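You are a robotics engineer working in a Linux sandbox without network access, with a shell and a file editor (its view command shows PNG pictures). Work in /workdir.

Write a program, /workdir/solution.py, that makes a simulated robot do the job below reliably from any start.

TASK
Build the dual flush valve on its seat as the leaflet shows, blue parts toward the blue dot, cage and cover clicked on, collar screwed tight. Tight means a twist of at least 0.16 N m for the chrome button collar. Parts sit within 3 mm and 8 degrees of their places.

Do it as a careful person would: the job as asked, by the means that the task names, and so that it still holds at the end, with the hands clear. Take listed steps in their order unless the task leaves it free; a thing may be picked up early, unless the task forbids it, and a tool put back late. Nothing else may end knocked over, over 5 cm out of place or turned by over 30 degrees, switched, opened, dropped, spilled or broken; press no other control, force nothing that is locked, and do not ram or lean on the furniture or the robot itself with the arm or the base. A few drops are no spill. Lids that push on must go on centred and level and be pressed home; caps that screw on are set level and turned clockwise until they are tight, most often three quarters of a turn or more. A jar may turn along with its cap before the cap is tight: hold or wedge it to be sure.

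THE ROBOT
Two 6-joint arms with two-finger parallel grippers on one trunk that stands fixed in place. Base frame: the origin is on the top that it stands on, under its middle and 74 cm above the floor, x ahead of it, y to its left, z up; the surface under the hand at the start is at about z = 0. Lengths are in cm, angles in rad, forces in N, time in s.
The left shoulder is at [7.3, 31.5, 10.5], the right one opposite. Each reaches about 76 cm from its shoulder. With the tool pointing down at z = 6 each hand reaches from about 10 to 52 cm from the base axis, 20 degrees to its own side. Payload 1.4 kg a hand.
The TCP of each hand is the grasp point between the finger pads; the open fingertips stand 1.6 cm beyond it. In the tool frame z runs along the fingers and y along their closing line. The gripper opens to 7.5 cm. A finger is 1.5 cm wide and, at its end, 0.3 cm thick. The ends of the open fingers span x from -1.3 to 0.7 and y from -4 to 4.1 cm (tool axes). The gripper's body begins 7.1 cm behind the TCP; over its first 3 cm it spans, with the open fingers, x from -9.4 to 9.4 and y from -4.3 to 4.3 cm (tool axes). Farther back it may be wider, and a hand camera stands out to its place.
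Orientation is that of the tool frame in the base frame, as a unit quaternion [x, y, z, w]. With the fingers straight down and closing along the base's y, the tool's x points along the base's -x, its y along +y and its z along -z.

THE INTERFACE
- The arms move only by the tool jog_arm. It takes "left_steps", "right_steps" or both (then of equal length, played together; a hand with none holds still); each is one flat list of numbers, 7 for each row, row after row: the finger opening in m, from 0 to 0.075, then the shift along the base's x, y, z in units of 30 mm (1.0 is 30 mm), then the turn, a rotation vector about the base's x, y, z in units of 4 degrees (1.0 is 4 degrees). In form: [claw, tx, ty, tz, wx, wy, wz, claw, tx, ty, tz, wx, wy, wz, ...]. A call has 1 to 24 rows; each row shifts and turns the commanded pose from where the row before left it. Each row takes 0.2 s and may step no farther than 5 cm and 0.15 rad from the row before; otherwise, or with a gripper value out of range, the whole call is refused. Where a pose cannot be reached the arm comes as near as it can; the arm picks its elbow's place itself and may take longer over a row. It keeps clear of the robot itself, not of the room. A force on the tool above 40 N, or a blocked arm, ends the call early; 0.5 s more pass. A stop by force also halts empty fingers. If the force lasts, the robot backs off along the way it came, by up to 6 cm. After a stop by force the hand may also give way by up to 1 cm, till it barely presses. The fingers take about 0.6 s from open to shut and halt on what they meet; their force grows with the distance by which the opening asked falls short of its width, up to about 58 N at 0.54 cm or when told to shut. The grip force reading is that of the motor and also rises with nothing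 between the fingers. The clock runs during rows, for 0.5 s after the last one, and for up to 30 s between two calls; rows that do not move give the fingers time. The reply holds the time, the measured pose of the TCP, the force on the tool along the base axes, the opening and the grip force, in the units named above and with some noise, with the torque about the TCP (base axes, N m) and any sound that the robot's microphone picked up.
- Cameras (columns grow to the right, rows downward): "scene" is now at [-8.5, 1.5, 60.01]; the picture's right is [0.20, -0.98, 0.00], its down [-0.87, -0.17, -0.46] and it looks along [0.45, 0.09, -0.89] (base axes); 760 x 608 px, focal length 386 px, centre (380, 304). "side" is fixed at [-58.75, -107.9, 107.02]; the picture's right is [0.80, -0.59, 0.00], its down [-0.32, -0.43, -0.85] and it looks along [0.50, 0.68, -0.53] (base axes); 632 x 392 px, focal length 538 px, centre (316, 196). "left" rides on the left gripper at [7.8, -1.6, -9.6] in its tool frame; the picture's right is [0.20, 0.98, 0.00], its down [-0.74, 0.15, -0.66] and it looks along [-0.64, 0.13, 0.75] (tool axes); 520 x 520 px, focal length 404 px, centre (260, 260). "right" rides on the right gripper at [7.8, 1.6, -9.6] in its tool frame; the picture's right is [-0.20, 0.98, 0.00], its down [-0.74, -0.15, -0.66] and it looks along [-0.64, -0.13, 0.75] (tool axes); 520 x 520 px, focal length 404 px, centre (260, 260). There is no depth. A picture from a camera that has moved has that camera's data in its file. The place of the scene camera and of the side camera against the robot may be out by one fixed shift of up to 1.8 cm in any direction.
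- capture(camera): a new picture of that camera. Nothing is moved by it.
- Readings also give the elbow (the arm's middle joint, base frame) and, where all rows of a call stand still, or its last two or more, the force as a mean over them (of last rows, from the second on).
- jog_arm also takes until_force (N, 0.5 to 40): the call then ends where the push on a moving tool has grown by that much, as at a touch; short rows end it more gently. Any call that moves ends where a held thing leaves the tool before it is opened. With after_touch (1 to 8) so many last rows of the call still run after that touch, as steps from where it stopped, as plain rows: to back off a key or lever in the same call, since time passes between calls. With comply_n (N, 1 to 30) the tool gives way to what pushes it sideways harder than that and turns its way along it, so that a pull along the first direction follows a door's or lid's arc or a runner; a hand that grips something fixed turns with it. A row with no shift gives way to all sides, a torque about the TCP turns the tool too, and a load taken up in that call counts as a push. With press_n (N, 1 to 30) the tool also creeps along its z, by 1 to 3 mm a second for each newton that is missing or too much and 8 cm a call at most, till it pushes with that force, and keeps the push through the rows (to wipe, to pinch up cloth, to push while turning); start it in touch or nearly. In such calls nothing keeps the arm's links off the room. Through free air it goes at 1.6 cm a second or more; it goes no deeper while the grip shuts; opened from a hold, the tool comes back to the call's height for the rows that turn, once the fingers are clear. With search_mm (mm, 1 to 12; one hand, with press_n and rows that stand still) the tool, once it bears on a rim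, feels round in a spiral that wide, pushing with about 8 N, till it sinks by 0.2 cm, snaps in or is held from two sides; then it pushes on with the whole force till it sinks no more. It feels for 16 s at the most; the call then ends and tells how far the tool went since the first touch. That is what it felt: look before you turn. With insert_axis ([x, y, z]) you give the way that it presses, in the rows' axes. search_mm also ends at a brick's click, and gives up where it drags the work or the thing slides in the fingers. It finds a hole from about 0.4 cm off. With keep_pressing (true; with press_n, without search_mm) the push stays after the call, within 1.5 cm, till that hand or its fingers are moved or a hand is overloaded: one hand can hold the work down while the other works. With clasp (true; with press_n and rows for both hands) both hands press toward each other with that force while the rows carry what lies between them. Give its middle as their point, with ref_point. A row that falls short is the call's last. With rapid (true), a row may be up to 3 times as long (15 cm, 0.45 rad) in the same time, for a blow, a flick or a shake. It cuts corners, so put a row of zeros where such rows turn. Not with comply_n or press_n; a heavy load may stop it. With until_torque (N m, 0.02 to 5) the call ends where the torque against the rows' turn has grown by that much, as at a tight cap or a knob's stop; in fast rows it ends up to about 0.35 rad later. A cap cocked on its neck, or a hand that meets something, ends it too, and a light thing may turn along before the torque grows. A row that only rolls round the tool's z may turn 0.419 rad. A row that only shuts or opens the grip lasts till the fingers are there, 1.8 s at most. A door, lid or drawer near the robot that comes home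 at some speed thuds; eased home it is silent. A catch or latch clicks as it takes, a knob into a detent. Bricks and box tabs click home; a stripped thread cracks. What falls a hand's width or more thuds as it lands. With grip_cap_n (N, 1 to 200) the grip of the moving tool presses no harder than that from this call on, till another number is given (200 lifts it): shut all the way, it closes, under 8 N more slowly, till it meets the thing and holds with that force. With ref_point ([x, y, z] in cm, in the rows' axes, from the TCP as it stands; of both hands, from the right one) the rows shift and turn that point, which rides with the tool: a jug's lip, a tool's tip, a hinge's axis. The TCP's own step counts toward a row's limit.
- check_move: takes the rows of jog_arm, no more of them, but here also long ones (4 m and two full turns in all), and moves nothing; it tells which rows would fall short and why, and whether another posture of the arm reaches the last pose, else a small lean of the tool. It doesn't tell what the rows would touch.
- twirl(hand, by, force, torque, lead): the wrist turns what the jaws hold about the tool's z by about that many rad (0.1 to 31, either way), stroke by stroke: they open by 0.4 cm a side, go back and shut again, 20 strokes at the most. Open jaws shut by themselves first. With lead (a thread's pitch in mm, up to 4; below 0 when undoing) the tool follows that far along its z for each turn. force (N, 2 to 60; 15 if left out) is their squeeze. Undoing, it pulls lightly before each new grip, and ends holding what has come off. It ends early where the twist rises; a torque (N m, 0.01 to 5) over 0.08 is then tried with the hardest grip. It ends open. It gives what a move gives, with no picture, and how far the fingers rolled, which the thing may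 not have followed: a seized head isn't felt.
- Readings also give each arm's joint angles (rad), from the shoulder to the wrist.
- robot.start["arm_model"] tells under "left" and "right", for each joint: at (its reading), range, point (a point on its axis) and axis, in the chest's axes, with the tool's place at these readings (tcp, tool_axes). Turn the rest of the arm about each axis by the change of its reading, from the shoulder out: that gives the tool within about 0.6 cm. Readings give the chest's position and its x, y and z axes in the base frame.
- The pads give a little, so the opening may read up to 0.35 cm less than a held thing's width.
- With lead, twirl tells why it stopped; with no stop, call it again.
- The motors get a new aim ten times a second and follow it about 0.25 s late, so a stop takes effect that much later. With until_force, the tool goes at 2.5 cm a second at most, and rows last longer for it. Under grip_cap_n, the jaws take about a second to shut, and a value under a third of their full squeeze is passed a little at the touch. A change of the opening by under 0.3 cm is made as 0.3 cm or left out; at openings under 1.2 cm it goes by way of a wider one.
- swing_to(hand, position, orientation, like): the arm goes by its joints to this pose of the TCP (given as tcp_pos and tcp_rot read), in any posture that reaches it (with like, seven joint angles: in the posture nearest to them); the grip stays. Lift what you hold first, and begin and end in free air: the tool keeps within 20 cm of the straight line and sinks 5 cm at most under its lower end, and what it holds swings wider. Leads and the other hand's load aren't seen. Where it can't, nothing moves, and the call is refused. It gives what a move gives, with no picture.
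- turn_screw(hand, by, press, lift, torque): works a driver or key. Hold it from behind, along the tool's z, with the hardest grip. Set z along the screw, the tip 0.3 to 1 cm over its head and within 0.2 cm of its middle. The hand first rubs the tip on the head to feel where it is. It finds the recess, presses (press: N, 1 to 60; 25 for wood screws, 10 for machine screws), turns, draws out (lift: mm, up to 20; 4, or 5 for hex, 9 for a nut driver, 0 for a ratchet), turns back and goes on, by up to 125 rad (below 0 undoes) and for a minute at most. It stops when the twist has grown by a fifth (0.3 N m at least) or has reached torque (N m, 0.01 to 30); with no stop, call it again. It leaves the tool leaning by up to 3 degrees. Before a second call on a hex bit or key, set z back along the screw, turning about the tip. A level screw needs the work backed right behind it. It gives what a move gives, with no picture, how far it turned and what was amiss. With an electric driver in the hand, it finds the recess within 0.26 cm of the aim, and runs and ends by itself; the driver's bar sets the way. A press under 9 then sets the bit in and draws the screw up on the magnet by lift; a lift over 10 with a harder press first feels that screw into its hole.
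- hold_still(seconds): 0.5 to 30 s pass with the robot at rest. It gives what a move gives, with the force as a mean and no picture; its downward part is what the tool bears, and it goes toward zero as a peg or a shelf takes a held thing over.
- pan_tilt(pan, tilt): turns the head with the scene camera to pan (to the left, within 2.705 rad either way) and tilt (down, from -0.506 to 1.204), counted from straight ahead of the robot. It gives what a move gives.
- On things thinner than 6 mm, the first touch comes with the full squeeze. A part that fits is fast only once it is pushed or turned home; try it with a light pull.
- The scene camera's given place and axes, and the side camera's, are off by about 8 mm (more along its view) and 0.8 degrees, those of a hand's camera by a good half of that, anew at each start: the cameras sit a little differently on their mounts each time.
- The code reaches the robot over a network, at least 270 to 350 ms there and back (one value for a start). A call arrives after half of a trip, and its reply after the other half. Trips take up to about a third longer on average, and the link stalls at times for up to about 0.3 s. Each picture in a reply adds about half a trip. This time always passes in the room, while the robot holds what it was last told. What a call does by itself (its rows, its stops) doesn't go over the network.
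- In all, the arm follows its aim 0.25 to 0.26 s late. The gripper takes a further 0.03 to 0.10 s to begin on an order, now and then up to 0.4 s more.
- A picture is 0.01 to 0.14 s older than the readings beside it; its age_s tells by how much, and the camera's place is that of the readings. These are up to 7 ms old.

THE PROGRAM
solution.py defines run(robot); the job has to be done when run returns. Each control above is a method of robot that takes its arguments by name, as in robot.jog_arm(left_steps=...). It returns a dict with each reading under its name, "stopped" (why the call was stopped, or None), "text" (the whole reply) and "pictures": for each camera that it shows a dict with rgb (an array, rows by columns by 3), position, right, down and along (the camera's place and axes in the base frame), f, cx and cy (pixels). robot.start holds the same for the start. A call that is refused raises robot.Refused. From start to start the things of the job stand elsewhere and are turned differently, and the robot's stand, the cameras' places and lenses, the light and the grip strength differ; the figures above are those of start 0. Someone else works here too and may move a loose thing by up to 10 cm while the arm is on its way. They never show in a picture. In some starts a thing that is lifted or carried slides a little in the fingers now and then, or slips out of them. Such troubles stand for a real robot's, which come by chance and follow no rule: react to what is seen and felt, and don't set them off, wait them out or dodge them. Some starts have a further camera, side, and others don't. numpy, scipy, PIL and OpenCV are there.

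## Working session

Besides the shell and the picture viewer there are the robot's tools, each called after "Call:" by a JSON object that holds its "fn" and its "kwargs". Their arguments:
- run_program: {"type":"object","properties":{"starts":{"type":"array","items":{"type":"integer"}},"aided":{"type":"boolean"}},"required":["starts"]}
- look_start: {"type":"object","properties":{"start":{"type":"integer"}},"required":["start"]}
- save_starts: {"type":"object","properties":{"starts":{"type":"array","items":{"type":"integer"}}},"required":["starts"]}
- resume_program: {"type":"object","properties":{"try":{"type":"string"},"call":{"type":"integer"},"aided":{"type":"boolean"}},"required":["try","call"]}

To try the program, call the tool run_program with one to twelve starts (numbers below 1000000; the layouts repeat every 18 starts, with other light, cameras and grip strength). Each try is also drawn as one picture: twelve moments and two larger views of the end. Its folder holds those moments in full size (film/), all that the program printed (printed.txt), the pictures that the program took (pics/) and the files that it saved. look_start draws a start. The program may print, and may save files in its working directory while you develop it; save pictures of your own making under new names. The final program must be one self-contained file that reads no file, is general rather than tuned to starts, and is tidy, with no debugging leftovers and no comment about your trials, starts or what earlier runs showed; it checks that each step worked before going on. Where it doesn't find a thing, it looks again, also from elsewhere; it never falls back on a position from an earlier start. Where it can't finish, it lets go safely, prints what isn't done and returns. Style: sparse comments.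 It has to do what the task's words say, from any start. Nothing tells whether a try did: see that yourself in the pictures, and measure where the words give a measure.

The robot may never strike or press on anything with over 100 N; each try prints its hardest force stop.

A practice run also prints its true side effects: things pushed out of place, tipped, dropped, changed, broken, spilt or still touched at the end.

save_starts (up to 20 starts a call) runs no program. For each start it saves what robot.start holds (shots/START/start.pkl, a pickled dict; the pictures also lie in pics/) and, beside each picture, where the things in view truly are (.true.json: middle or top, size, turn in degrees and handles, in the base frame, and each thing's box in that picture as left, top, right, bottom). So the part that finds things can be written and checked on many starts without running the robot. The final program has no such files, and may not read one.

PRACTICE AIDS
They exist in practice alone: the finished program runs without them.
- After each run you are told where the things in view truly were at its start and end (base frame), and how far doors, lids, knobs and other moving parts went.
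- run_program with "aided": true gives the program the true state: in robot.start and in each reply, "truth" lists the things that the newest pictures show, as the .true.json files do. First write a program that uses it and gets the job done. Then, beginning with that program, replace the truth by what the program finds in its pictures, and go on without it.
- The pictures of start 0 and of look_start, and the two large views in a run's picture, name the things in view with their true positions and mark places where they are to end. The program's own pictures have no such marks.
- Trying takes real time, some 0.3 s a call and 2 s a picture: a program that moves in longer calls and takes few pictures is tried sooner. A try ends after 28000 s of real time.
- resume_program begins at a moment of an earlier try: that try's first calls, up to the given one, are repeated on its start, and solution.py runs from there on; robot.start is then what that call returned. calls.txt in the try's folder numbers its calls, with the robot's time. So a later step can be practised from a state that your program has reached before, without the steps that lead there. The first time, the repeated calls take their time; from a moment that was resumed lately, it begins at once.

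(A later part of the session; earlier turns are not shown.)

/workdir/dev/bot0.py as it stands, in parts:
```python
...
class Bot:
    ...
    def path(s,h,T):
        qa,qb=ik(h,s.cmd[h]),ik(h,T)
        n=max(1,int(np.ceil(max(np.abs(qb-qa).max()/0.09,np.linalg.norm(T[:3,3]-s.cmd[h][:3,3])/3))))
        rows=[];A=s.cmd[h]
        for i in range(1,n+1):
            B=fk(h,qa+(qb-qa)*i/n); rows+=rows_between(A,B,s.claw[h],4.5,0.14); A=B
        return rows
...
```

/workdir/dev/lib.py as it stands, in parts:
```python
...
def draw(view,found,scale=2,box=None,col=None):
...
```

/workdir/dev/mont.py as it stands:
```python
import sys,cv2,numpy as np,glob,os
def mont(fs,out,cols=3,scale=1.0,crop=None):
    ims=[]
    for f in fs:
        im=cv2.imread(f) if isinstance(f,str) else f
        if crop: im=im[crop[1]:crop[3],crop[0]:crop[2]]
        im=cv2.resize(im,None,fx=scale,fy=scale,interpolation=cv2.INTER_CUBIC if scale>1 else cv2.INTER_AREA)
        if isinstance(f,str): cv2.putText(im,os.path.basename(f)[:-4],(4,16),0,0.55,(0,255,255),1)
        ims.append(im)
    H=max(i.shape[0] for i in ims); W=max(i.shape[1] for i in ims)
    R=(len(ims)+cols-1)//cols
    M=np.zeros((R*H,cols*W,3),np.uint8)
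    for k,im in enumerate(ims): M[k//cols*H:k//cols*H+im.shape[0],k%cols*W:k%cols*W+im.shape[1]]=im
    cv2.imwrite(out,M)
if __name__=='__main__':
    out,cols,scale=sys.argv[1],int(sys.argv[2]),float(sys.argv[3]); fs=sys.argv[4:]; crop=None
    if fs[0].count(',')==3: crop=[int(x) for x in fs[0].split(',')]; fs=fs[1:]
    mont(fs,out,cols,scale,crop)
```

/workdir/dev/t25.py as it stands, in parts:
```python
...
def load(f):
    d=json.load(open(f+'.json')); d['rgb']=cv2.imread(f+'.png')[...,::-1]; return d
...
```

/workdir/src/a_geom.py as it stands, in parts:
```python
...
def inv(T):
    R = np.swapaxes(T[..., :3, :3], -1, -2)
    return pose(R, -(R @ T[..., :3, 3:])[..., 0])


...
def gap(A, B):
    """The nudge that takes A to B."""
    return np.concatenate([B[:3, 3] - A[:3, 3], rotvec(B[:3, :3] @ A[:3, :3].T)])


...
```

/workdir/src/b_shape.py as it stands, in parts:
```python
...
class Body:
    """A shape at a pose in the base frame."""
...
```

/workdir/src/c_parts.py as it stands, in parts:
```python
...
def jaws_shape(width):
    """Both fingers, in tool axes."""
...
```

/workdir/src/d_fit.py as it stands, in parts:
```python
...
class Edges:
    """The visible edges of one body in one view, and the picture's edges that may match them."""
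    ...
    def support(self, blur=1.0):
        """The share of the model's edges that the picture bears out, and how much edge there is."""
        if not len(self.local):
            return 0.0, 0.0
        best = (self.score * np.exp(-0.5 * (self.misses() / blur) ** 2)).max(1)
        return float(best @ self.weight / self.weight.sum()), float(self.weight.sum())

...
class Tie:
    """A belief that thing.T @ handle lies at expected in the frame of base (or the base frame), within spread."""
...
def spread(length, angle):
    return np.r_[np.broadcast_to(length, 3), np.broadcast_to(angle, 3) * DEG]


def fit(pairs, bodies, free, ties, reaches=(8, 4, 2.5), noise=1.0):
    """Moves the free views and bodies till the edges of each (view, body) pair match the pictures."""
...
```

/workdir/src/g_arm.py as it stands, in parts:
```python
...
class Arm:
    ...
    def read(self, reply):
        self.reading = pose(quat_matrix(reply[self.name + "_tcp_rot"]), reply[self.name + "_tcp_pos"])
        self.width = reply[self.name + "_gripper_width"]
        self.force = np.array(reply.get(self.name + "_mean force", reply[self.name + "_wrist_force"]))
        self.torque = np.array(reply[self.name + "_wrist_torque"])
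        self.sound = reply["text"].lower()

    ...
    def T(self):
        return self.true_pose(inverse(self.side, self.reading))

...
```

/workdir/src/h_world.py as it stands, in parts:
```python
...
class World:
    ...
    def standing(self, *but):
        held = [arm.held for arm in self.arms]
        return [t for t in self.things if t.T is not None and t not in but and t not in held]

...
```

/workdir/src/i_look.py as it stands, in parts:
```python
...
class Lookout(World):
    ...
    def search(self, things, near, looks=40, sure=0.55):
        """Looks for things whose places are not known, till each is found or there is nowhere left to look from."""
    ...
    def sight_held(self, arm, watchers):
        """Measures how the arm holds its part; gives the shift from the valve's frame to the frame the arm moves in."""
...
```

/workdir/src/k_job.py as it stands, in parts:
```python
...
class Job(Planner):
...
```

View /workdir/v/a.jpg

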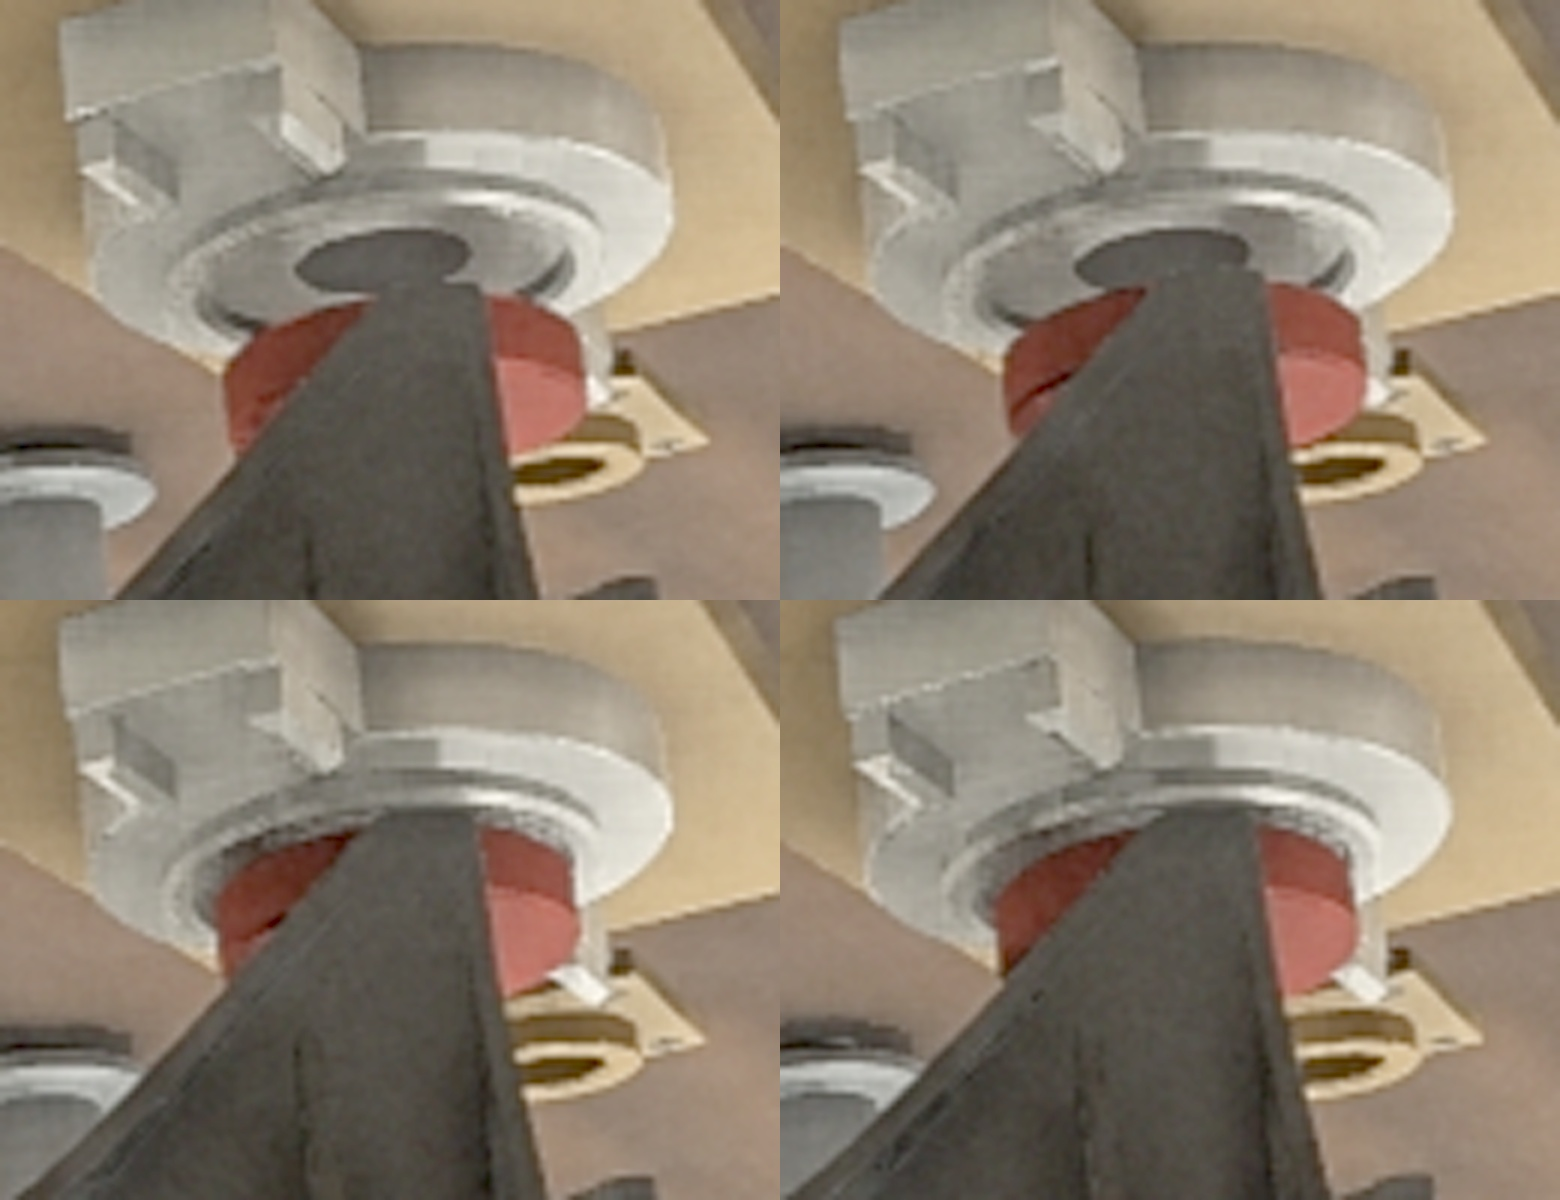

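```bash
cd /workdir && cat dev/lib.py; cat src/d_fit.py
```

```text
import pickle,glob,json,time,sys,os
os.environ['OPENBLAS_NUM_THREADS']='1'
for f in sorted(glob.glob('/workdir/src/*.py')): exec(compile(open(f).read(),f,'exec'))
exec(open('/workdir/dev/models.py').read())
from mont import mont
np.set_printoptions(precision=2,suppress=True,linewidth=170)
def draw(view,found,scale=2,box=None,col=None):
    pts=np.vstack([e.view.project(move(e.body.T,e.local)) for e in found if e.view is view]+[np.zeros((0,2))])
    if box is None:
        lo=np.maximum(pts.min(0)-15,0).astype(int); hi=np.minimum(pts.max(0)+15,view.size).astype(int)
    else: lo,hi=np.array(box[:2]),np.array(box[2:])
    im=cv2.resize(view.rgb[lo[1]:hi[1],lo[0]:hi[0],::-1],None,fx=scale,fy=scale,interpolation=cv2.INTER_CUBIC)
    for e in found:
        if e.view is not view or not len(e.local): continue
        px=e.view.project(move(e.body.T,e.local))
        ok=(e.score*np.exp(-0.5*(e.misses()/1.0)**2)).max(1)>0.25 if hasattr(e,'score') else np.ones(len(px),bool)
        for p,o in zip(px,ok):
            q=((p-lo+0.5)*scale-0.5)*16; cv2.circle(im,(int(q[0]),int(q[1])),20,(255,0,255) if o else (0,255,255),-1,cv2.LINE_AA,4)
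    return im
def aim(v,b,bodies,reach=45,step=1.5):
    e=Edges(v,b,bodies)
    if len(e.local)<10: return 0
    d,sc=e.best_shift(reach,step)
    c=move(b.T,b.shape.middle); v.T=pose(turn_onto(v.rays(v.project(c)+d),unit(c-v.T[:3,3]))@v.T[:3,:3],v.T[:3,3])
    return sc
def ba(make,p,items,fixed=(),reaches=(8,6,4,3,2.5,2),extra=(),sp=0.3):
    """items: (view, body, ties, other bodies); views are free"""
    keys=[k for k in p if k not in fixed]; p0=dict(p); n=len(keys)
    for reach in reaches:
        sh=make(p); sh2=[make({**p,k:p[k]+1e-5}) for k in keys]
        data=[]
        for v,b,ties,others in items:
            b.shape=sh; e=Edges(v,b,[b]+others)
            if len(e.local)<10: continue
            e.search(reach); eye=move(inv(b.T),v.T[:3,3]); base=sh.edges(eye)[0]
            D=[]
            for s2 in sh2:
                q=s2.edges(eye)[0]
                D.append((q[e.index]-base[e.index])/1e-5 if q.shape==base.shape else np.zeros_like(e.local))
            data.append((e,np.stack(D,-1),ties))
        for blur in np.maximum(reach*np.array([0.6,0.45,0.33,0.25,0.25]),0.6):
            S=np.eye(n)/sp**2; gs=np.array([(p[k]-p0[k])/sp**2 for k in keys]); back=[]
            for e,D,ties in data:
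                miss,w=e.matched(blur); w=np.sqrt(w)/max(1,blur); Jb,Jv=e.slopes()
                Jp=np.einsum('ni,nik->nk',Jb[:,:3]@e.body.T[:3,:3],D)*w[:,None]; Jv=Jv*w[:,None]; r=-miss*w
                A=Jv.T@Jv; ga=Jv.T@r
                for t in ties:
                    er,sl=t.linear(); J=sl[id(e.view)]; A+=J.T@J; ga+=J.T@er
                B=Jv.T@Jp; Ai=np.linalg.inv(A)
                S+=Jp.T@Jp-B.T@Ai@B; gs+=Jp.T@r-B.T@Ai@ga; back.append((Ai,B,ga))
            dp=-np.linalg.solve(S,gs)
            for k,x in zip(keys,dp): p[k]+=x
            for (e,D,_),(Ai,B,ga) in zip(data,back):
                e.view.T=nudge(e.view.T,-Ai@(ga+B@dp)); e.local=e.local+D@dp
    sd=np.sqrt(np.diag(np.linalg.inv(S)))
    print(' '.join(f"{k}={p[k]:.3f}" + (f"(±{s:.2f})" if s>0.015 else '') for k,s in zip(keys,sd)))
    print('support',np.array([e.support()[0] for e,_,_ in data]))
    return [e for e,_,_ in data]

SH={'washer':ring(RED,1.1,2.4,1.0,0.1,0.1).done(),'tube':tube_shape(),'cage':cage_shape(),'blue float':ring(BLUE,.34,1.8,4.2,.2,.15).done(.25),'green float':ring(GREEN,.34,1.5,2.6,.2,.15).done(.25),'cover':cover_shape(),'collar':collar_shape(),'blue rod':rod_shape(BLUE),'green rod':rod_shape(GREEN),'blue button':button_shape(BLUE),'green button':button_shape(GREEN),'leaflet':leaflet_shape()}
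def short(n):
    w=n.split(); return w[0]+' '+w[-1] if w[0] in('blue','green') else w[-1]
def truth_pose(t):
    n=short(t['name']); R=rz(t['yaw']*DEG); c=np.array([0,0,t['size'][2]/2])
    if n=='cage' and t['tilt']>45: R=R@rz(PI)@rx(-95*DEG)
    if n=='leaflet': R=R@rz(PI/2)
    if 'button' in n: c[0]=1.05
    return pose(R,t['centre']-R@c)
def start_truth(k):
    out={}
    for f in glob.glob(f'/workdir/shots/{k}/pics/000_*.true.json'):
        t=json.load(open(f)); t=t if isinstance(t,list) else t['things']
        for x in t: out[short(x['name'])]=truth_pose(x)
    return out
DBG=False
def note(tag,**k): pass
# ---------------------------------------------------------------- fitting models to pictures

def tint(rgb):
    x = np.log(np.maximum(rgb, 0) + 8.0)
    return np.stack([x[..., 0] - x[..., 1], x[..., 1] - x[..., 2], x.mean(-1)], -1)


class View:
    """A picture with its camera's pose T, which a fit may refine."""

    def __init__(self, picture, T=None):
        self.rgb = np.ascontiguousarray(picture["rgb"])
        self.f, self.centre = picture["f"], np.array([picture["cx"], picture["cy"]]) - 0.5
        u, _, v = np.linalg.svd(np.array([picture["right"], picture["down"], picture["along"]], float).T)
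        self.T = pose(u @ v, picture["position"]) if T is None else T
        self.size = np.array(self.rgb.shape[1::-1])
        self.smooth = cv2.GaussianBlur(self.rgb.astype(np.float32), (0, 0), 0.6)
        self.screens, self.balls, self.arm = [], np.zeros((0, 4)), None
        c = tint(self.smooth[::6, ::6].reshape(-1, 3))
        brown = (np.abs(c[:, :2] - TINT[TABLE, :2]) < 0.2).all(1) & (c[:, 0] > 0.75 * c[:, 1])
        self.bias = np.array([0, 0, 4.5])
        if brown.sum() > 200:
            self.bias = np.median(c[brown], 0) - TINT[TABLE]

    def project(self, P):
        c = (np.asarray(P, float) - self.T[:3, 3]) @ self.T[:3, :3]
        return self.centre + self.f * c[..., :2] / np.maximum(c[..., 2:], 0.5)

    def rays(self, px):
        d = (np.asarray(px, float) - self.centre) / self.f
        return unit(np.concatenate([d, np.ones(d.shape[:-1] + (1,))], -1)) @ self.T[:3, :3].T

    def ground(self, px, z=0.0):
        d = self.rays(px)
        return self.T[:3, 3] + d * ((z - self.T[2, 3]) / np.minimum(d[..., 2:], -1e-3))

    def inside(self, px, border=2):
        return ((px > border) & (px < self.size - 1 - border)).all(-1)

    def sample(self, px):
        px = np.asarray(px, np.float32)
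        flat = px.reshape(len(px), -1, 2)
        return cv2.remap(self.smooth, flat, None, cv2.INTER_LINEAR, borderMode=cv2.BORDER_REPLICATE).reshape(
            px.shape[:-1] + (3,))

    def hidden(self, P):
        """Which points lie behind the robot's links."""
        eye = self.T[:3, 3]
        rays, to = unit(P - eye), self.balls[:, :3] - eye
        ahead = rays @ to.T
        near = (to ** 2).sum(1) - ahead ** 2 < self.balls[:, 3] ** 2
        return (near & (ahead > 0) & (ahead < np.linalg.norm(P - eye, axis=1)[:, None])).any(1)

    def scenery(self, bodies):
        return list(bodies) + [Body(shape, self.T @ T) for shape, T in self.screens]


class Edges:
    """The visible edges of one body in one view, and the picture's edges that may match them."""

    def __init__(self, view, body, bodies):
        self.view, self.body = view, body
        eye = view.T[:3, 3]
        local, along = body.shape.edges(move(inv(body.T), eye))
        P = move(body.T, local)
        px = view.project(P)
        step = (view.project(P + 0.01 * along @ body.T[:3, :3].T) - px) * 100
        length = np.linalg.norm(step, axis=1)
        k = np.flatnonzero(view.inside(px, 3) & (length > 0.25) & ((P - eye) @ view.T[:3, 2] > 2))
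        k = k[~view.hidden(P[k])]
        scenery = view.scenery(bodies)
        depth = np.linalg.norm(P[k] - eye, axis=1)
        seen = cast(scenery, eye, unit(P[k] - eye))[0] > depth - 0.05
        k, depth = k[seen], depth[seen]
        across = unit(step[k])[:, ::-1] * [1, -1]
        reach = np.minimum(0.5, 0.03 * view.f / depth)[:, None]
        (da, ma, na, _), (db, mb, nb, _) = (cast(scenery, eye, view.rays(px[k] + s * reach * across)) for s in (-1, 1))
        apart = np.abs(da - db) > 0.5
        real = ((ma != mb) | apart | ((na * nb).sum(1) < 0.85)) & (np.minimum(da, db) > depth - 0.6)
        self.index, self.local, self.px, self.across = k[real], local[k[real]], px[k[real]], across[real]
        self.sides = np.c_[ma, mb][real]
        self.front = (db < da)[real].astype(int)
        self.apart = apart[real]
        self.rise = (nb[:, 2] - na[:, 2])[real]
        plain = (ma == mb)[real]
        self.weight = np.minimum(length[self.index] / 4, 1.5) * np.where(plain, 0.35, 1.0)

    def strength(self, colours, spread):
        """How well colour profiles across the edges (last but one axis) look like these edges at each step."""
        d = np.diff(colours, axis=-2)
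        light = d.mean(-1)
        size = np.sqrt(light ** 2 + ((d - light[..., None]) ** 2).sum(-1))
        c = tint(colours) - self.view.bias
        n = colours.shape[-2]
        at = np.arange(n - 1)
        a, b = c[:, np.maximum(at - spread + 1, 0)], c[:, np.minimum(at + spread, n - 1)]
        want_a, want_b = TINT[self.sides[:, 0]][:, None], TINT[self.sides[:, 1]][:, None]
        scale = np.array([1, 1, 0.3])
        want, got = (want_b - want_a) * scale, (b - a) * scale
        share = (want * got).sum(-1) / ((want ** 2).sum(-1) + 1e-6)
        plain = (self.sides[:, 0] == self.sides[:, 1])[:, None]
        shiny = (self.sides == CHROME).any(1)[:, None]
        shade = np.where((self.rise[:, None] * light < 0) & (np.abs(self.rise) > 0.45)[:, None], 0.35, 1.0)
        fit = np.where(shiny, 0.8, np.where(plain, shade, np.clip(share / 0.4, 0.06, 1)))
        off = [np.linalg.norm((x - w)[..., :2], axis=-1) / (0.22 + 0.5 * np.linalg.norm(w[..., :2], axis=-1))
               for x, w in ((a, want_a), (b, want_b))]
        own = np.where(plain, np.maximum(*off), np.where(self.front[:, None] == 0, *off))
        fit = fit * np.where(shiny, 1.0, 1 / (1 + own ** 4))
        contrast = (np.abs(got[..., 2]) / 0.3 + np.linalg.norm(got[..., :2], axis=-1))
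        contrast = np.minimum(contrast, size * 2 * spread / (colours[:, 1:].mean(-1) + 8) * 2)
        return size, fit * contrast ** 2 / (contrast ** 2 + 0.15 ** 2)

    def search(self, reach):
        """Keeps the best few edges within reach pixels across each model edge."""
        s = np.arange(-reach - 1.5, reach + 1.6, 0.5)
        line = self.px[:, None] + s[None, :, None] * self.across[:, None]
        side = self.across[:, None, ::-1] * [1, -1]
        colours = sum(self.view.sample(line + t * side) for t in (-1.2, 0, 1.2)) / 3
        size, score = self.strength(colours, 3)
        size = cv2.GaussianBlur(size, (3, 1), 0)
        low, mid, high = size[:, :-2], size[:, 1:-1], size[:, 2:]
        score = np.where((mid > low) & (mid >= high), score[:, 1:-1], 0)
        where = (s[1:-2] + 0.25) + 0.25 * (low - high) / np.minimum(low - 2 * mid + high, -1e-6)
        best = np.argsort(-score * np.exp(-(where / (2 * reach)) ** 2), 1)[:, :4]
        self.score = np.take_along_axis(score, best, 1)
        self.offset = np.where(self.score > 0, np.take_along_axis(where, best, 1), 99.0)

    def misses(self):
        px = self.view.project(move(self.body.T, self.local))
        return self.offset - ((px - self.px) * self.across).sum(1)[:, None]

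    def matched(self, blur):
        """Offset of each point to its likeliest edge, and the weight of that match."""
        miss = self.misses()
        w = self.score * np.exp(-0.5 * (miss / blur) ** 2)
        total = w.sum(1)
        return (w * miss).sum(1) / (total + 1e-9), self.weight * total / (total + 0.15)

    def slopes(self):
        """How the points move across their edges with a nudge of the body and of the camera."""
        view = self.view
        P = move(self.body.T, self.local)
        c = (P - view.T[:3, 3]) @ view.T[:3, :3]
        g = np.c_[self.across, -(self.across * c[:, :2]).sum(1) / c[:, 2]] * (view.f / c[:, 2:]) @ view.T[:3, :3].T
        return np.c_[g, np.cross(P - self.body.T[:3, 3], g)], -np.c_[g, np.cross(P - view.T[:3, 3], g)]

    def support(self, blur=1.0):
        """The share of the model's edges that the picture bears out, and how much edge there is."""
        if not len(self.local):
            return 0.0, 0.0
        best = (self.score * np.exp(-0.5 * (self.misses() / blur) ** 2)).max(1)
        return float(best @ self.weight / self.weight.sum()), float(self.weight.sum())

    def best_shift(self, reach, step=1.0, most=160):
        """The shift of the whole outline in the picture, within reach pixels, that fits best."""
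        k = np.argsort(-self.weight * (1 + 0.8 * np.sin(np.arange(len(self.weight)) * 2.4)))[:most]
        few = object.__new__(Edges)
        few.view = self.view
        for name in ("px", "across", "sides", "front", "rise", "weight"):
            setattr(few, name, getattr(self, name)[k])
        g = np.arange(-reach, reach + 0.1, step)
        shifts = np.stack(np.meshgrid(g, g), -1).reshape(-1, 2)
        shifts = shifts[np.linalg.norm(shifts, axis=1) <= reach]
        side = few.across[:, ::-1] * [1, -1]
        lanes = np.arange(-reach, reach + 2.9, 3.0)
        s = np.arange(-reach - 3, reach + 3.1, 1.0)
        maps = []
        for lane in lanes:
            line = (few.px + lane * side)[:, None] + s[None, :, None] * few.across[:, None]
            maps.append(few.strength(self.view.sample(line), 2)[1])
        maps = np.stack(maps, 1).astype(np.float32)
        maps = cv2.GaussianBlur(maps.reshape(-1, len(s) - 1), (0, 0), sigmaX=max(1.0, reach / 14), sigmaY=0.01)
        maps = maps.reshape(len(k), len(lanes), -1)
        i = np.rint((side @ shifts.T + reach) / 3).astype(int)
        j = np.rint(few.across @ shifts.T + reach + 2.5).astype(int)
        total = few.weight @ maps[np.arange(len(k))[:, None], i, j] / few.weight.sum()
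        best = np.argmax(total * (1 - 0.15 * (shifts ** 2).sum(1) / reach ** 2))
        return shifts[best], float(total[best])


class Tie:
    """A belief that thing.T @ handle lies at expected in the frame of base (or the base frame), within spread."""

    def __init__(self, thing, spread, base=None, handle=None, expected=None):
        self.thing, self.base, self.spread = thing, base, np.asarray(spread, float)
        self.handle = np.eye(4) if handle is None else handle
        self.expected = self.now() if expected is None else expected

    def now(self):
        T = self.thing.T @ self.handle
        return T if self.base is None else inv(self.base.T) @ T

    def linear(self):
        """The scaled error along the expected frame's axes, and its slopes for both ends."""
        want = self.expected if self.base is None else self.base.T @ self.expected
        got = self.thing.T @ self.handle
        axes = np.kron(np.eye(2), want[:3, :3].T) / self.spread[:, None]
        slopes = {}
        for end, sign in ((self.thing, 1), (self.base, -1)):
            if end is not None:
                J = np.eye(6)
                J[:3, 3:] = np.cross(np.eye(3), got[:3, 3] - end.T[:3, 3]).T
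                slopes[id(end)] = sign * axes @ J
        return axes @ gap(want, got), slopes


def spread(length, angle):
    return np.r_[np.broadcast_to(length, 3), np.broadcast_to(angle, 3) * DEG]


def fit(pairs, bodies, free, ties, reaches=(8, 4, 2.5), noise=1.0):
    """Moves the free views and bodies till the edges of each (view, body) pair match the pictures."""
    slot = {id(thing): slice(6 * i, 6 * i + 6) for i, thing in enumerate(free)}
    for reach in reaches:
        found = [Edges(view, body, bodies) for view, body in pairs]
        used = [e for e in found if len(e.local) > 3]
        for e in used:
            e.search(reach)
        for blur in np.maximum(reach * np.array([0.6, 0.45, 0.33, 0.25, 0.25]), 0.7):
            H, g = np.eye(6 * len(free)) * 1e-4, np.zeros(6 * len(free))
            terms = []
            for e in used:
                miss, w = e.matched(blur)
                w = np.sqrt(w) / (noise * max(1.0, blur))
                terms.append((-miss * w, {id(end): J * w[:, None] for end, J in zip((e.body, e.view), e.slopes())}))
            for error, slopes in terms + [tie.linear() for tie in ties]:
                ends = [(slot[key], J) for key, J in slopes.items() if key in slot]
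                for a, Ja in ends:
                    g[a] += Ja.T @ error
                    for b, Jb in ends:
                        H[a, b] += Ja.T @ Jb
            step = -np.linalg.solve(H, g)
            for thing in free:
                thing.T = nudge(thing.T, step[slot[id(thing)]])
    return found, np.linalg.inv(H)
```

```bash
cd /workdir && cat src/b_shape.py src/f_find.py
```

```text
# ---------------------------------------------------------------- solid models

TABLE, WOOD, WHITE, GREY, BLACK, RED, GREEN, BLUE, CHROME, STEEL, FINGER = range(11)
# log(R/G), log(G/B) and log brightness of each material in a picture balanced on the table
TINT = np.array([[0.35, 0.28, 0.0], [0.29, 0.45, 0.3], [0.1, 0.1, 0.68], [0.09, 0.09, 0.25], [0.12, 0.1, -0.7],
                 [1.02, 0.28, -0.3], [-0.46, 0.9, -0.05], [-0.38, -0.5, -0.15], [0.2, 0.18, 0.0], [0.12, 0.1, 0.1],
                 [0.13, 0.12, -0.6]])


class Shape:
    """A solid made of turned profiles and convex blocks; it can be hit by rays and lists its edges."""

    def __init__(self):
        self.cones, self.flats, self.blocks, self.rings, self.lines = [], [], [], [], []

    def turned(self, material, profile, at=(0.0, 0.0)):
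        """profile: (radius, height) corners, with the solid on the left going along it."""
        for (r0, z0), (r1, z1) in zip(profile, profile[1:]):
            (self.flats if z0 == z1 else self.cones).append([*at, r0, z0, r1, z1, material])
        self.rings += [[*at, r, z] for r, z in dict.fromkeys(profile) if r > 0]
        return self

    def disc(self, material, at, r, z):
        return self.turned(material, [(r, z + 0.004), (0, z + 0.004)], at)

    def block(self, material, bottom, top):
        """A convex block between two matching polygons."""
        bottom, top = np.array(bottom, float), np.array(top, float)
        planes = ConvexHull(np.vstack([bottom, top])).equations
        self.blocks.append((planes[np.unique(planes.round(5) + 0.0, axis=0, return_index=True)[1]], material))
        for ends in ((bottom, np.roll(bottom, 1, 0)), (top, np.roll(top, 1, 0)), (bottom, top)):
            self.lines += list(zip(*ends))
        return self

    def prism(self, material, outline, z0, z1):
        return self.block(material, [(*p, z0) for p in outline], [(*p, z1) for p in outline])

    def box(self, material, x0, x1, y0, y1, z0, z1):
        return self.prism(material, [(x0, y0), (x1, y0), (x1, y1), (x0, y1)], z0, z1)

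    def done(self, step=0.3):
        self.step = step
        self.cones, self.flats = (np.array(a, float).reshape(-1, 7) for a in (self.cones, self.flats))
        points, tangents = [], []
        for x, y, r, z in self.rings:
            n = int(np.clip(2 * PI * round(r, 1) / step, 12, 72))
            a = (np.arange(n) + 0.5) * 2 * PI / n
            points.append(np.c_[x + r * np.cos(a), y + r * np.sin(a), np.full(n, z)])
            tangents.append(np.c_[-np.sin(a), np.cos(a), np.zeros(n)] * 2 * PI * r / n)
        for a, b in self.lines:
            n = max(1, int(round(norm(b - a), 1) / step + 0.37))
            points.append(a + np.outer((np.arange(n) + 0.5) / n, b - a))
            tangents.append(np.tile((b - a) / n, (n, 1)))
        self.points, self.tangents = np.vstack(points), np.vstack(tangents)
        low, high = self.points.min(0), self.points.max(0)
        self.middle = (low + high) / 2
        self.radius = np.linalg.norm(self.points - self.middle, axis=1).max() + 0.2
        counts = [max(1, int(round(abs(c[5] - c[3]), 1) / step + 0.37)) for c in self.cones]
        self.wall = np.repeat(np.arange(len(counts)), counts).astype(int)
        self.wall_at = np.concatenate([(np.arange(n) + 0.5) / n for n in counts] + [[]])
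        self.wall_step = 1 / np.repeat(counts, counts).astype(float)
        if self.blocks:
            most = max(len(p) for p, _ in self.blocks)
            self.planes = np.array([p[np.arange(most) % len(p)] for p, _ in self.blocks])
            self.block_material = np.array([m for _, m in self.blocks])
        return self

    def edges(self, eye):
        """Points on the creases and on the outlines seen from eye, with their spacing along the edge."""
        x, y, r0, z0, r1, z1, _ = self.cones[self.wall].T
        ex, ey = eye[0] - x, eye[1] - y
        c = (r0 + (r1 - r0) / (z1 - z0) * (eye[2] - z0)) / (np.hypot(ex, ey) + 1e-9)
        r, z = r0 + (r1 - r0) * self.wall_at, z0 + (z1 - z0) * self.wall_at
        points, tangents = [self.points], [self.tangents]
        for side in (-1, 1):
            a = np.arctan2(ey, ex) + side * np.arccos(np.clip(c, -1, 1))
            points.append(np.c_[x + r * np.cos(a), y + r * np.sin(a), z])
            along = np.c_[(r1 - r0) * np.cos(a), (r1 - r0) * np.sin(a), z1 - z0]
            tangents.append(along * (self.wall_step * (np.abs(c) < 1))[:, None])
        return np.vstack(points), np.vstack(tangents)

    def distance(self, P):
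        """About how far points P lie outside the solid, taking its bores as filled."""
        d = np.full(len(P), np.inf)
        for x, y, r0, z0, r1, z1, _ in self.cones[self.cones[:, 5] > self.cones[:, 3]]:
            out, over = np.hypot(P[:, 0] - x, P[:, 1] - y) - max(r0, r1), np.abs(P[:, 2] - (z0 + z1) / 2) - (z1 - z0) / 2
            d = np.minimum(d, np.where((out > 0) & (over > 0), np.hypot(out, over), np.maximum(out, over)))
        for planes, _ in self.blocks:
            d = np.minimum(d, (P @ planes[:, :3].T + planes[:, 3]).max(1))
        return d

    def hit(self, eye, rays):
        """Distance, material and normal where each unit ray first meets the solid."""
        rows = np.arange(len(rays))
        dist, material, normal = np.full(len(rays), np.inf), np.zeros(len(rays), int), np.zeros((len(rays), 3))
        dx, dy, dz = rays.T[:, :, None]

        def keep(t, materials, normal_at):
            k = t.argmin(1)
            m = t[rows, k] < dist
            dist[m], material[m] = t[rows, k][m], materials[k[m]]
            normal[m] = normal_at(m, k[m], eye + rays[m] * dist[m, None])

        with np.errstate(all="ignore"):
            if len(self.cones):
                x, y, r0, z0, r1, z1, m = self.cones.T
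                slope, ox, oy = (r1 - r0) / (z1 - z0), eye[0] - x, eye[1] - y
                rho = r0 + slope * (eye[2] - z0)
                a = dx * dx + dy * dy - (slope * dz) ** 2
                b = ox * dx + oy * dy - slope * rho * dz
                t = (-b - np.sign(z1 - z0) * np.sqrt(b * b - a * (ox * ox + oy * oy - rho * rho))) / a
                s = (eye[2] - z0 + t * dz) / (z1 - z0)
                keep(np.where((s >= 0) & (s <= 1) & (t > 0), t, np.inf), m,
                     lambda _, k, p: unit(np.c_[unit(p[:, :2] - self.cones[k, :2]), -slope[k]])
                     * np.sign(z1 - z0)[k, None])
            if len(self.flats):
                x, y, r0, z, r1, _, m = self.flats.T
                t = (z - eye[2]) / dz
                rr = (eye[0] - x + t * dx) ** 2 + (eye[1] - y + t * dy) ** 2
                keep(np.where(((rr - r0 * r0) * (rr - r1 * r1) <= 0) & (t > 0), t, np.inf), m,
                     lambda _, k, p: np.outer(np.sign(r0 - r1)[k], UP))
            if self.blocks:
                facing = (rays @ self.planes[..., :3].reshape(-1, 3).T).reshape(len(rays), *self.planes.shape[:2])
                t = -(self.planes[..., :3] @ eye + self.planes[..., 3]) / facing
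                entry = np.where(facing < 0, t, -np.inf)
                near, far = entry.max(2), np.where(facing >= 0, t, np.inf).min(2)
                keep(np.where((near < far) & (near > 0), near, np.inf), self.block_material,
                     lambda m, k, p: self.planes[k, entry[rows[m], k].argmax(1), :3])
        return dist, material, normal


class Body:
    """A shape at a pose in the base frame."""

    def __init__(self, shape, T):
        self.shape, self.T = shape, T

    def middle(self):
        return move(self.T, self.shape.middle)


def cast(bodies, eye, rays):
    """Distance, material, normal and body index where rays first meet the bodies or else the table."""
    dist, material = np.full(len(rays), 1e3), np.full(len(rays), TABLE)
    normal, owner = np.tile(UP, (len(rays), 1)), np.full(len(rays), -1)
    for i, body in enumerate(bodies):
        to = body.middle() - eye
        ahead = rays @ to
        k = np.flatnonzero((to @ to - ahead ** 2 < body.shape.radius ** 2) & (ahead > -body.shape.radius))
        for part in np.array_split(k, len(k) // 4000 + 1) if len(k) else ():
            R = body.T[:3, :3]
            t, m, n = body.shape.hit((eye - body.T[:3, 3]) @ R, rays[part] @ R)
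            closer = t < dist[part]
            j = part[closer]
            dist[j], material[j], normal[j], owner[j] = t[closer], m[closer], n[closer] @ R.T, i
    return dist, material, normal, owner


# ---------------------------------------------------------------- finding things

def likeness(c, material, level=0.0):
    """How well tints c go with a face of this material; level runs from -1 (upright) to 1 (facing up)."""
    want = TINT[material]
    d = np.linalg.norm(c[..., :2] - want[:2], axis=-1) / (0.07 + 0.36 * norm(want[:2]))
    light = c[..., 2] - want[2] - 0.28 * level
    if material == TABLE:
        light = np.maximum(light, 0) * 1.1
    elif material == WOOD:
        d, light = d * 1.6, light * 1.3
    elif material == CHROME:
        d, light = (d * 0.7, np.minimum(light, 0) * 1.5) if level > 0 else (d * 0.5, np.maximum(light + 0.1, 0) * 1.2)
    return 1 / (1 + (d * d + (light / 0.42) ** 2) ** 2)


def table_mask(view, bodies):
    """The pixels that show the table and neither the robot nor one of the bodies."""
    c = tint(cv2.resize(view.smooth, None, fx=0.25, fy=0.25, interpolation=cv2.INTER_AREA)) - view.bias
    px = np.stack(np.meshgrid(np.arange(c.shape[1]), np.arange(c.shape[0])), -1) * 4 + 1.5
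    ground = view.ground(px)
    near = (np.abs(ground[..., :2] - (30, 0)) < (50, 110)).all(-1)
    brown = cv2.erode(((likeness(c, TABLE) > 0.8) & near).astype(np.uint8), np.ones((3, 3)))
    _, labels, stats, _ = cv2.connectedComponentsWithStats(brown)
    large = np.isin(labels, 1 + np.flatnonzero(stats[1:, 4] > 150))
    mask = np.zeros(c.shape[:2], np.uint8) if view.arm is None else near.astype(np.uint8)
    if large.any():
        cv2.fillConvexPoly(mask, cv2.convexHull(np.argwhere(large)[:, ::-1].astype(np.int32)), 1)
    taken = cast(view.scenery(bodies), view.T[:3, 3], view.rays(px.reshape(-1, 2)))[3] >= 0
    taken = (taken | view.hidden(ground.reshape(-1, 3))).reshape(mask.shape) | (px[..., 1] > view.size[1])
    mask[cv2.dilate(taken.astype(np.uint8), cv2.getStructuringElement(cv2.MORPH_CROSS, (3, 3))) > 0] = 0
    return cv2.resize(mask, view.rgb.shape[1::-1], interpolation=cv2.INTER_NEAREST) > 0


def blobs(view, mask, thing):
    """Middles and sizes (in pixels) of patches in the thing's colour that are large enough to be it."""
    c = tint(view.smooth) - view.bias
    colour = WHITE if thing.colour == CHROME else thing.colour
    like = np.maximum(likeness(c, colour, 1), likeness(c, colour, -0.5))
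    patch = like > (np.maximum(0.6, likeness(c, TABLE) + 0.2) if colour == WOOD else 0.5)
    count, _, stats, middles = cv2.connectedComponentsWithStats(
        cv2.morphologyEx((patch & mask).astype(np.uint8), cv2.MORPH_CLOSE, np.ones((3, 3))))
    found = []
    for (x, y, w, h, area), middle in zip(stats[1:], middles[1:]):
        scale = view.f / norm(view.ground(middle, 1.0) - view.T[:3, 3])
        least = 0.012 if thing.colour == CHROME else 0.06
        if area > max(5, least * (thing.shape.radius * scale) ** 2) and max(w, h) < 24 * scale:
            found.append((area / scale ** 2, np.array([x + w / 2, y + h / 2]), max(w, h) / 2))
    return [b[1:] for b in sorted(found, key=lambda b: -b[0])[:14]]


def colour_matches(view, mask, thing, rest, middle, size):
    """Poses of the thing, resting near a patch, with how well the picture's colours bear each out."""
    height = move(rest, thing.shape.middle)[2]
    spot = view.ground(middle, height)
    scale = view.f / ((spot - view.T[:3, 3]) @ view.T[:3, 2])
    radius = thing.shape.radius * scale
    step = max(1.0, radius / 18)
    n = int(1.2 * radius / step) + 4
    m = n + int((abs(size - 0.8 * radius) + 0.3 * radius) / step) + 2
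    small, wide = (middle + step * np.stack(np.meshgrid(g, g), -1) for g in (np.arange(-n, n + 1), np.arange(-m, m + 1)))
    c = tint(view.sample(wide)) - view.bias
    clear = cv2.remap(mask.astype(np.uint8), wide.astype(np.float32), None, cv2.INTER_NEAREST) > 0
    maps, found = {}, []

    def mean_likeness(where, material, level):
        if (material, level) not in maps:
            maps[material, level] = np.where(clear, likeness(c, material, level), 0.4).astype(np.float32)
        return cv2.matchTemplate(maps[material, level], where.astype(np.float32), cv2.TM_CCORR) / where.sum()

    upright = abs(rest[2, 2]) > 0.99
    count = (1 if thing.turns == 0 else 24 // thing.turns) if upright else 24
    rays = view.rays(small.reshape(-1, 2))
    for yaw in np.arange(count) * 15 * DEG:
        T = pose(rz(yaw), spot * [1, 1, 0]) @ rest
        _, material, normal, owner = (a.reshape(small.shape[:2] + a.shape[1:]) for a in cast([Body(thing.shape, T)], view.T[:3, 3], rays))
        inside = (owner >= 0).astype(np.uint8)
        around = cv2.dilate(inside, np.ones((7, 7))) > cv2.dilate(inside, np.ones((3, 3)))
        faces = [(around, TABLE, 0)] + [((inside > 0) & (material == k) & ((normal[..., 2] > 0.45) == (level > 0)), k, level)
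                                        for k in np.unique(material[inside > 0]) for level in (-1, 1)]
        faces = [(np.sqrt(face[0].sum()) * (2.5 if face[1] in (BLUE, GREEN) else 1), mean_likeness(*face))
                 for face in faces if face[0].sum() > 3]
        score = np.exp(sum(w * np.log(0.1 + 0.9 * np.maximum(s, 0)) for w, s in faces) / sum(w for w, _ in faces))
        row, column = np.unravel_index(score.argmax(), score.shape)
        found.append((score[row, column], pose(rz(yaw), view.ground(wide[row + n, column + n], height) * [1, 1, 0]) @ rest))
    return found


def on_table(thing, rest, view):
    """The belief that the thing rests on the table, which a hand's camera may see a little too high or aslant."""
    give = 0.01 if view.arm is None else 0.4
    return Tie(thing, spread((2, 2, give), (2 * give, 2 * give, 15)), handle=inv(rest))


def find(view, thing, bodies, near=None):
    """Poses on the table where the picture may show the thing, each after its score, the best first."""
    mask = table_mask(view, bodies)
    matches, found = [], []
    for middle, size in blobs(view, mask, thing):
        if near is None or norm((view.ground(middle, 1.0) - near)[:2]) < 16:
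            for rest in thing.rests:
                usual = 1.0 if rest is thing.usual else 0.85
                best = sorted(colour_matches(view, mask, thing, rest, middle, size), key=lambda m: -m[0])[:2]
                matches += [(score * usual, T, rest) for score, T in best]
    for score, T, rest in sorted(matches, key=lambda m: -m[0])[:7]:
        body = Body(thing.shape, T)
        px = max(3.0, 0.45 * view.f / norm(body.middle() - view.T[:3, 3]))
        edges, _ = fit([(view, body)], bodies + [body], [body], [on_table(body, rest, view)], (px, px / 2 + 1.5, 2))
        score = max(score, np.sqrt(score * 0.9 * colour_support(view, body, bodies)[0]))
        found.append((score * np.sqrt(edges[0].support()[0]), body.T))
    return sorted(found, key=lambda m: -m[0])


def colour_support(view, body, bodies):
    """How well the picture's colours go with the body, and the share of the body that is in sight."""
    corners = view.project(move(body.T, body.shape.points))
    px = np.stack(np.meshgrid(*np.linspace(corners.min(0), corners.max(0), 36).T), -1).reshape(-1, 2)
    eye, rays = view.T[:3, 3], view.rays(px)
    dist, material, normal, owner = cast([body], eye, rays)
    seen = (owner == 0) & view.inside(px) & ~view.hidden(eye + rays * dist[:, None])
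    seen &= cast(view.scenery([b for b in bodies if b is not body]), eye, rays)[0] > dist - 0.05
    if seen.sum() < 5:
        return 0.0, 0.0
    c = tint(view.sample(px)) - view.bias
    scores, weights = [], []
    for k in np.unique(material[seen]):
        face = c[seen & (material == k)]
        scores.append(np.max([likeness(face, k, level) for level in (-2, -1, 0, 1)], 0).mean())
        weights.append(np.sqrt(len(face)) * (2.5 if k in (BLUE, GREEN) else 1))
    return float(np.exp(np.average(np.log(0.1 + 0.9 * np.array(scores)), weights=weights))), seen.sum() / (owner == 0).sum()


def track(view, shape, T, bodies, give, reach):
    """The pose near T, within about give, that fits the picture best, after its score."""
    body = Body(shape, T)
    bodies = bodies + [body]
    tie = Tie(body, give)
    shift_body(view, body, bodies, reach)
    edges, _ = fit([(view, body)], bodies, [body], [tie], (min(reach, 9), 5, 2.5))
    return 0.9 * colour_support(view, body, bodies)[0] * np.sqrt(edges[0].support()[0]), body.T


def find_leaflet(view, leaflet, bodies):
    """The leaflet's pose, from where its pale face meets the table."""
    c = tint(view.smooth) - view.bias
    face = cv2.GaussianBlur(likeness(c, WHITE, 0.3) - likeness(c, TABLE), (0, 0), 1.5)
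    x, y, yaw = (g.ravel() for g in np.meshgrid(np.arange(42, 76, 0.7), np.arange(-45, 46, 1.0), np.arange(-24, 25, 2) * DEG))
    T = pose(rz(yaw), np.c_[x, y, 0 * x])
    along = np.linspace(-20, 20, 11)
    probes = ([(-9.2, a, 0.8) for a in along] + [(-9.65 + 0.58 * z, 20.2 * s, z) for z in (2, 5) for s in (-1, 1)],
              [(-10.8, a, 0) for a in along] + [(-9.65 + 0.58 * z, 22.2 * s, z) for z in (2, 5) for s in (-1, 1)])
    inner, outer = (np.clip(view.project(move(T, P)), 0, view.size - 1).astype(int) for P in probes)
    score = (face[inner[..., 1], inner[..., 0]] - face[outer[..., 1], outer[..., 0]]).mean(1) / 2
    body = Body(leaflet.shape, T[score.argmax()])
    fit([(view, body)], bodies + [body], [body], [on_table(body, np.eye(4), view)], (5, 3))
    return score.max(), body.T


def outline_shift(view, body, bodies, reach):
    """The ray to the body's middle, and the ray to where the picture shows it, within reach pixels."""
    edges, px = Edges(view, body, bodies), view.project(body.middle())
    return view.rays(px), view.rays(px + (edges.best_shift(reach, 1.5)[0] if len(edges.local) > 8 else 0))


def turn_view(view, body, bodies, reach):
    believed, seen = outline_shift(view, body, bodies, reach)
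    view.T = pose(turn_onto(seen, believed) @ view.T[:3, :3], view.T[:3, 3])


def shift_body(view, body, bodies, reach):
    believed, seen = outline_shift(view, body, bodies, reach)
    body.T = pose(p=(seen - believed) * norm(body.middle() - view.T[:3, 3])) @ body.T


def mount_from_fingers(view, jaws, mount):
    """Where a hand's camera sits in its tool frame, from its picture of the fingers."""
    view = copy(view)
    view.T, view.screens, view.balls = mount, [], view.balls[:0]
    tie, fingers = Tie(view, spread(0.7, 0.6)), Body(jaws, np.eye(4))
    believed, seen = outline_shift(view, fingers, [fingers], 45)
    view.T = pose(p=(believed - seen) * norm(mount[:3, 3])) @ mount
    fit([(view, fingers)], [fingers], [view], [tie], (20, 14, 9, 6, 4, 2.5), noise=2.0)
    return view.T
```

```bash
cd /workdir && cat > dev/replay.py <<'EOF'
"""Offline: restore a job state and serve stored pictures."""
exec(open('/workdir/dev/lib.py').read())
from PIL import Image
def load_pic(path):
    d=json.load(open(path[:-4]+'.json')); d['rgb']=np.array(Image.open(path).convert('RGB')); return d
class Fake:
    def __init__(s,run): s.run=run; s.start=pickle.load(open(f'/workdir/runs/{run}/start.pkl','rb')); s.queue=[]
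    def capture(s,camera):
        f=s.queue.pop(0); assert camera in f,(f,camera); return {'pictures':{camera:load_pic(f)}}
def restored(run,call=None):
    st=pickle.load(open(f'/workdir/runs/{run}/states.pkl','rb')); s=pickle.loads(st[call or max(st)])
    r=Fake(run); job=Job(r); names={t.name:t for t in job.things}
    for t in job.things: vars(t).update(s['things'][t.name])
    for a,d in zip(job.arms,s['arms']): vars(a).update(d); a.held=names.get(d['held'])
    job.head_error=s['head_error']; return job,r
EOF
cat runs/017_start0/pics/171_left.json; cat > dev/t20.py <<'EOF'
exec(open('/workdir/dev/replay.py').read())
job,r=restored('017_start0'); L,R=job.arms
print(L.held.name, np.round(L.grip,2), gap(L.given_mount,L.mount), gap(R.given_mount,R.mount))
got={}
def note(tag,**k): got.update(k)
ims=[]
for a,b in (('157','158'),('167','168')):
    r.queue=[f'/workdir/runs/017_start0/pics/{a}_left.png',f'/workdir/runs/017_start0/pics/{b}_right.png']
    job.sight_held(L,[R]); vl,vr=got['views']
    tool=vl.T@inv(L.mount); print('tool',tool[:3,3],'part',L.held.T[:3,3])
    f=Body(jaws_shape(round(L.width,1)),tool); vr.screens=vr.screens[:1]; vr.balls=vr.balls[:0]
    e=Edges(vr,f,job.standing()+[L.held,f]); e.search(3)
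    vr.rgb=(255*(vr.rgb/255.)**0.55).astype(np.uint8)
    ims.append(draw(vr,[e]+got['edges'],6,(190,160,320,280)))
    ed,_=fit([(vr,f)],job.standing()+[L.held,f],[f],[Tie(f,spread(0.3,0.3))],(5,3,2)); print('finger moved',gap(tool,f.T), ed[0].support())
cv2.imwrite('v/a.jpg',np.hstack(ims))
EOF
python3 dev/t20.py
```

```text
{"position": [20.38, 18.38, 14.2], "right": [0.2776, 0.9592, 0.0539], "down": [0.7154, -0.2439, 0.6548], "along": [0.6413, -0.1432, -0.7539], "f": 403.7, "cx": 260.0, "cy": 260.0, "age_s": 0.043}washer [[-1.   -0.02  0.01  0.07]
 [-0.02  1.    0.02  0.01]
 [-0.01  0.02 -1.    1.85]
 [ 0.    0.    0.    1.  ]] [ 0.21 -0.38  0.36  0.01  0.   -0.  ] [ 0.19  0.4  -0.    0.   -0.   -0.  ]
tool [28.97 17.84  5.52] part [28.92 17.92  3.66]
finger moved [-0.09 -0.42  0.07 -0.   -0.    0.  ] (0.33591254099744094, 129.72961470656588)
tool [28.88 17.64  4.69] part [28.84 17.72  2.83]
finger moved [-0.2  -0.78  0.27  0.   -0.    0.  ] (0.37975362797428824, 130.16232391034896)
```

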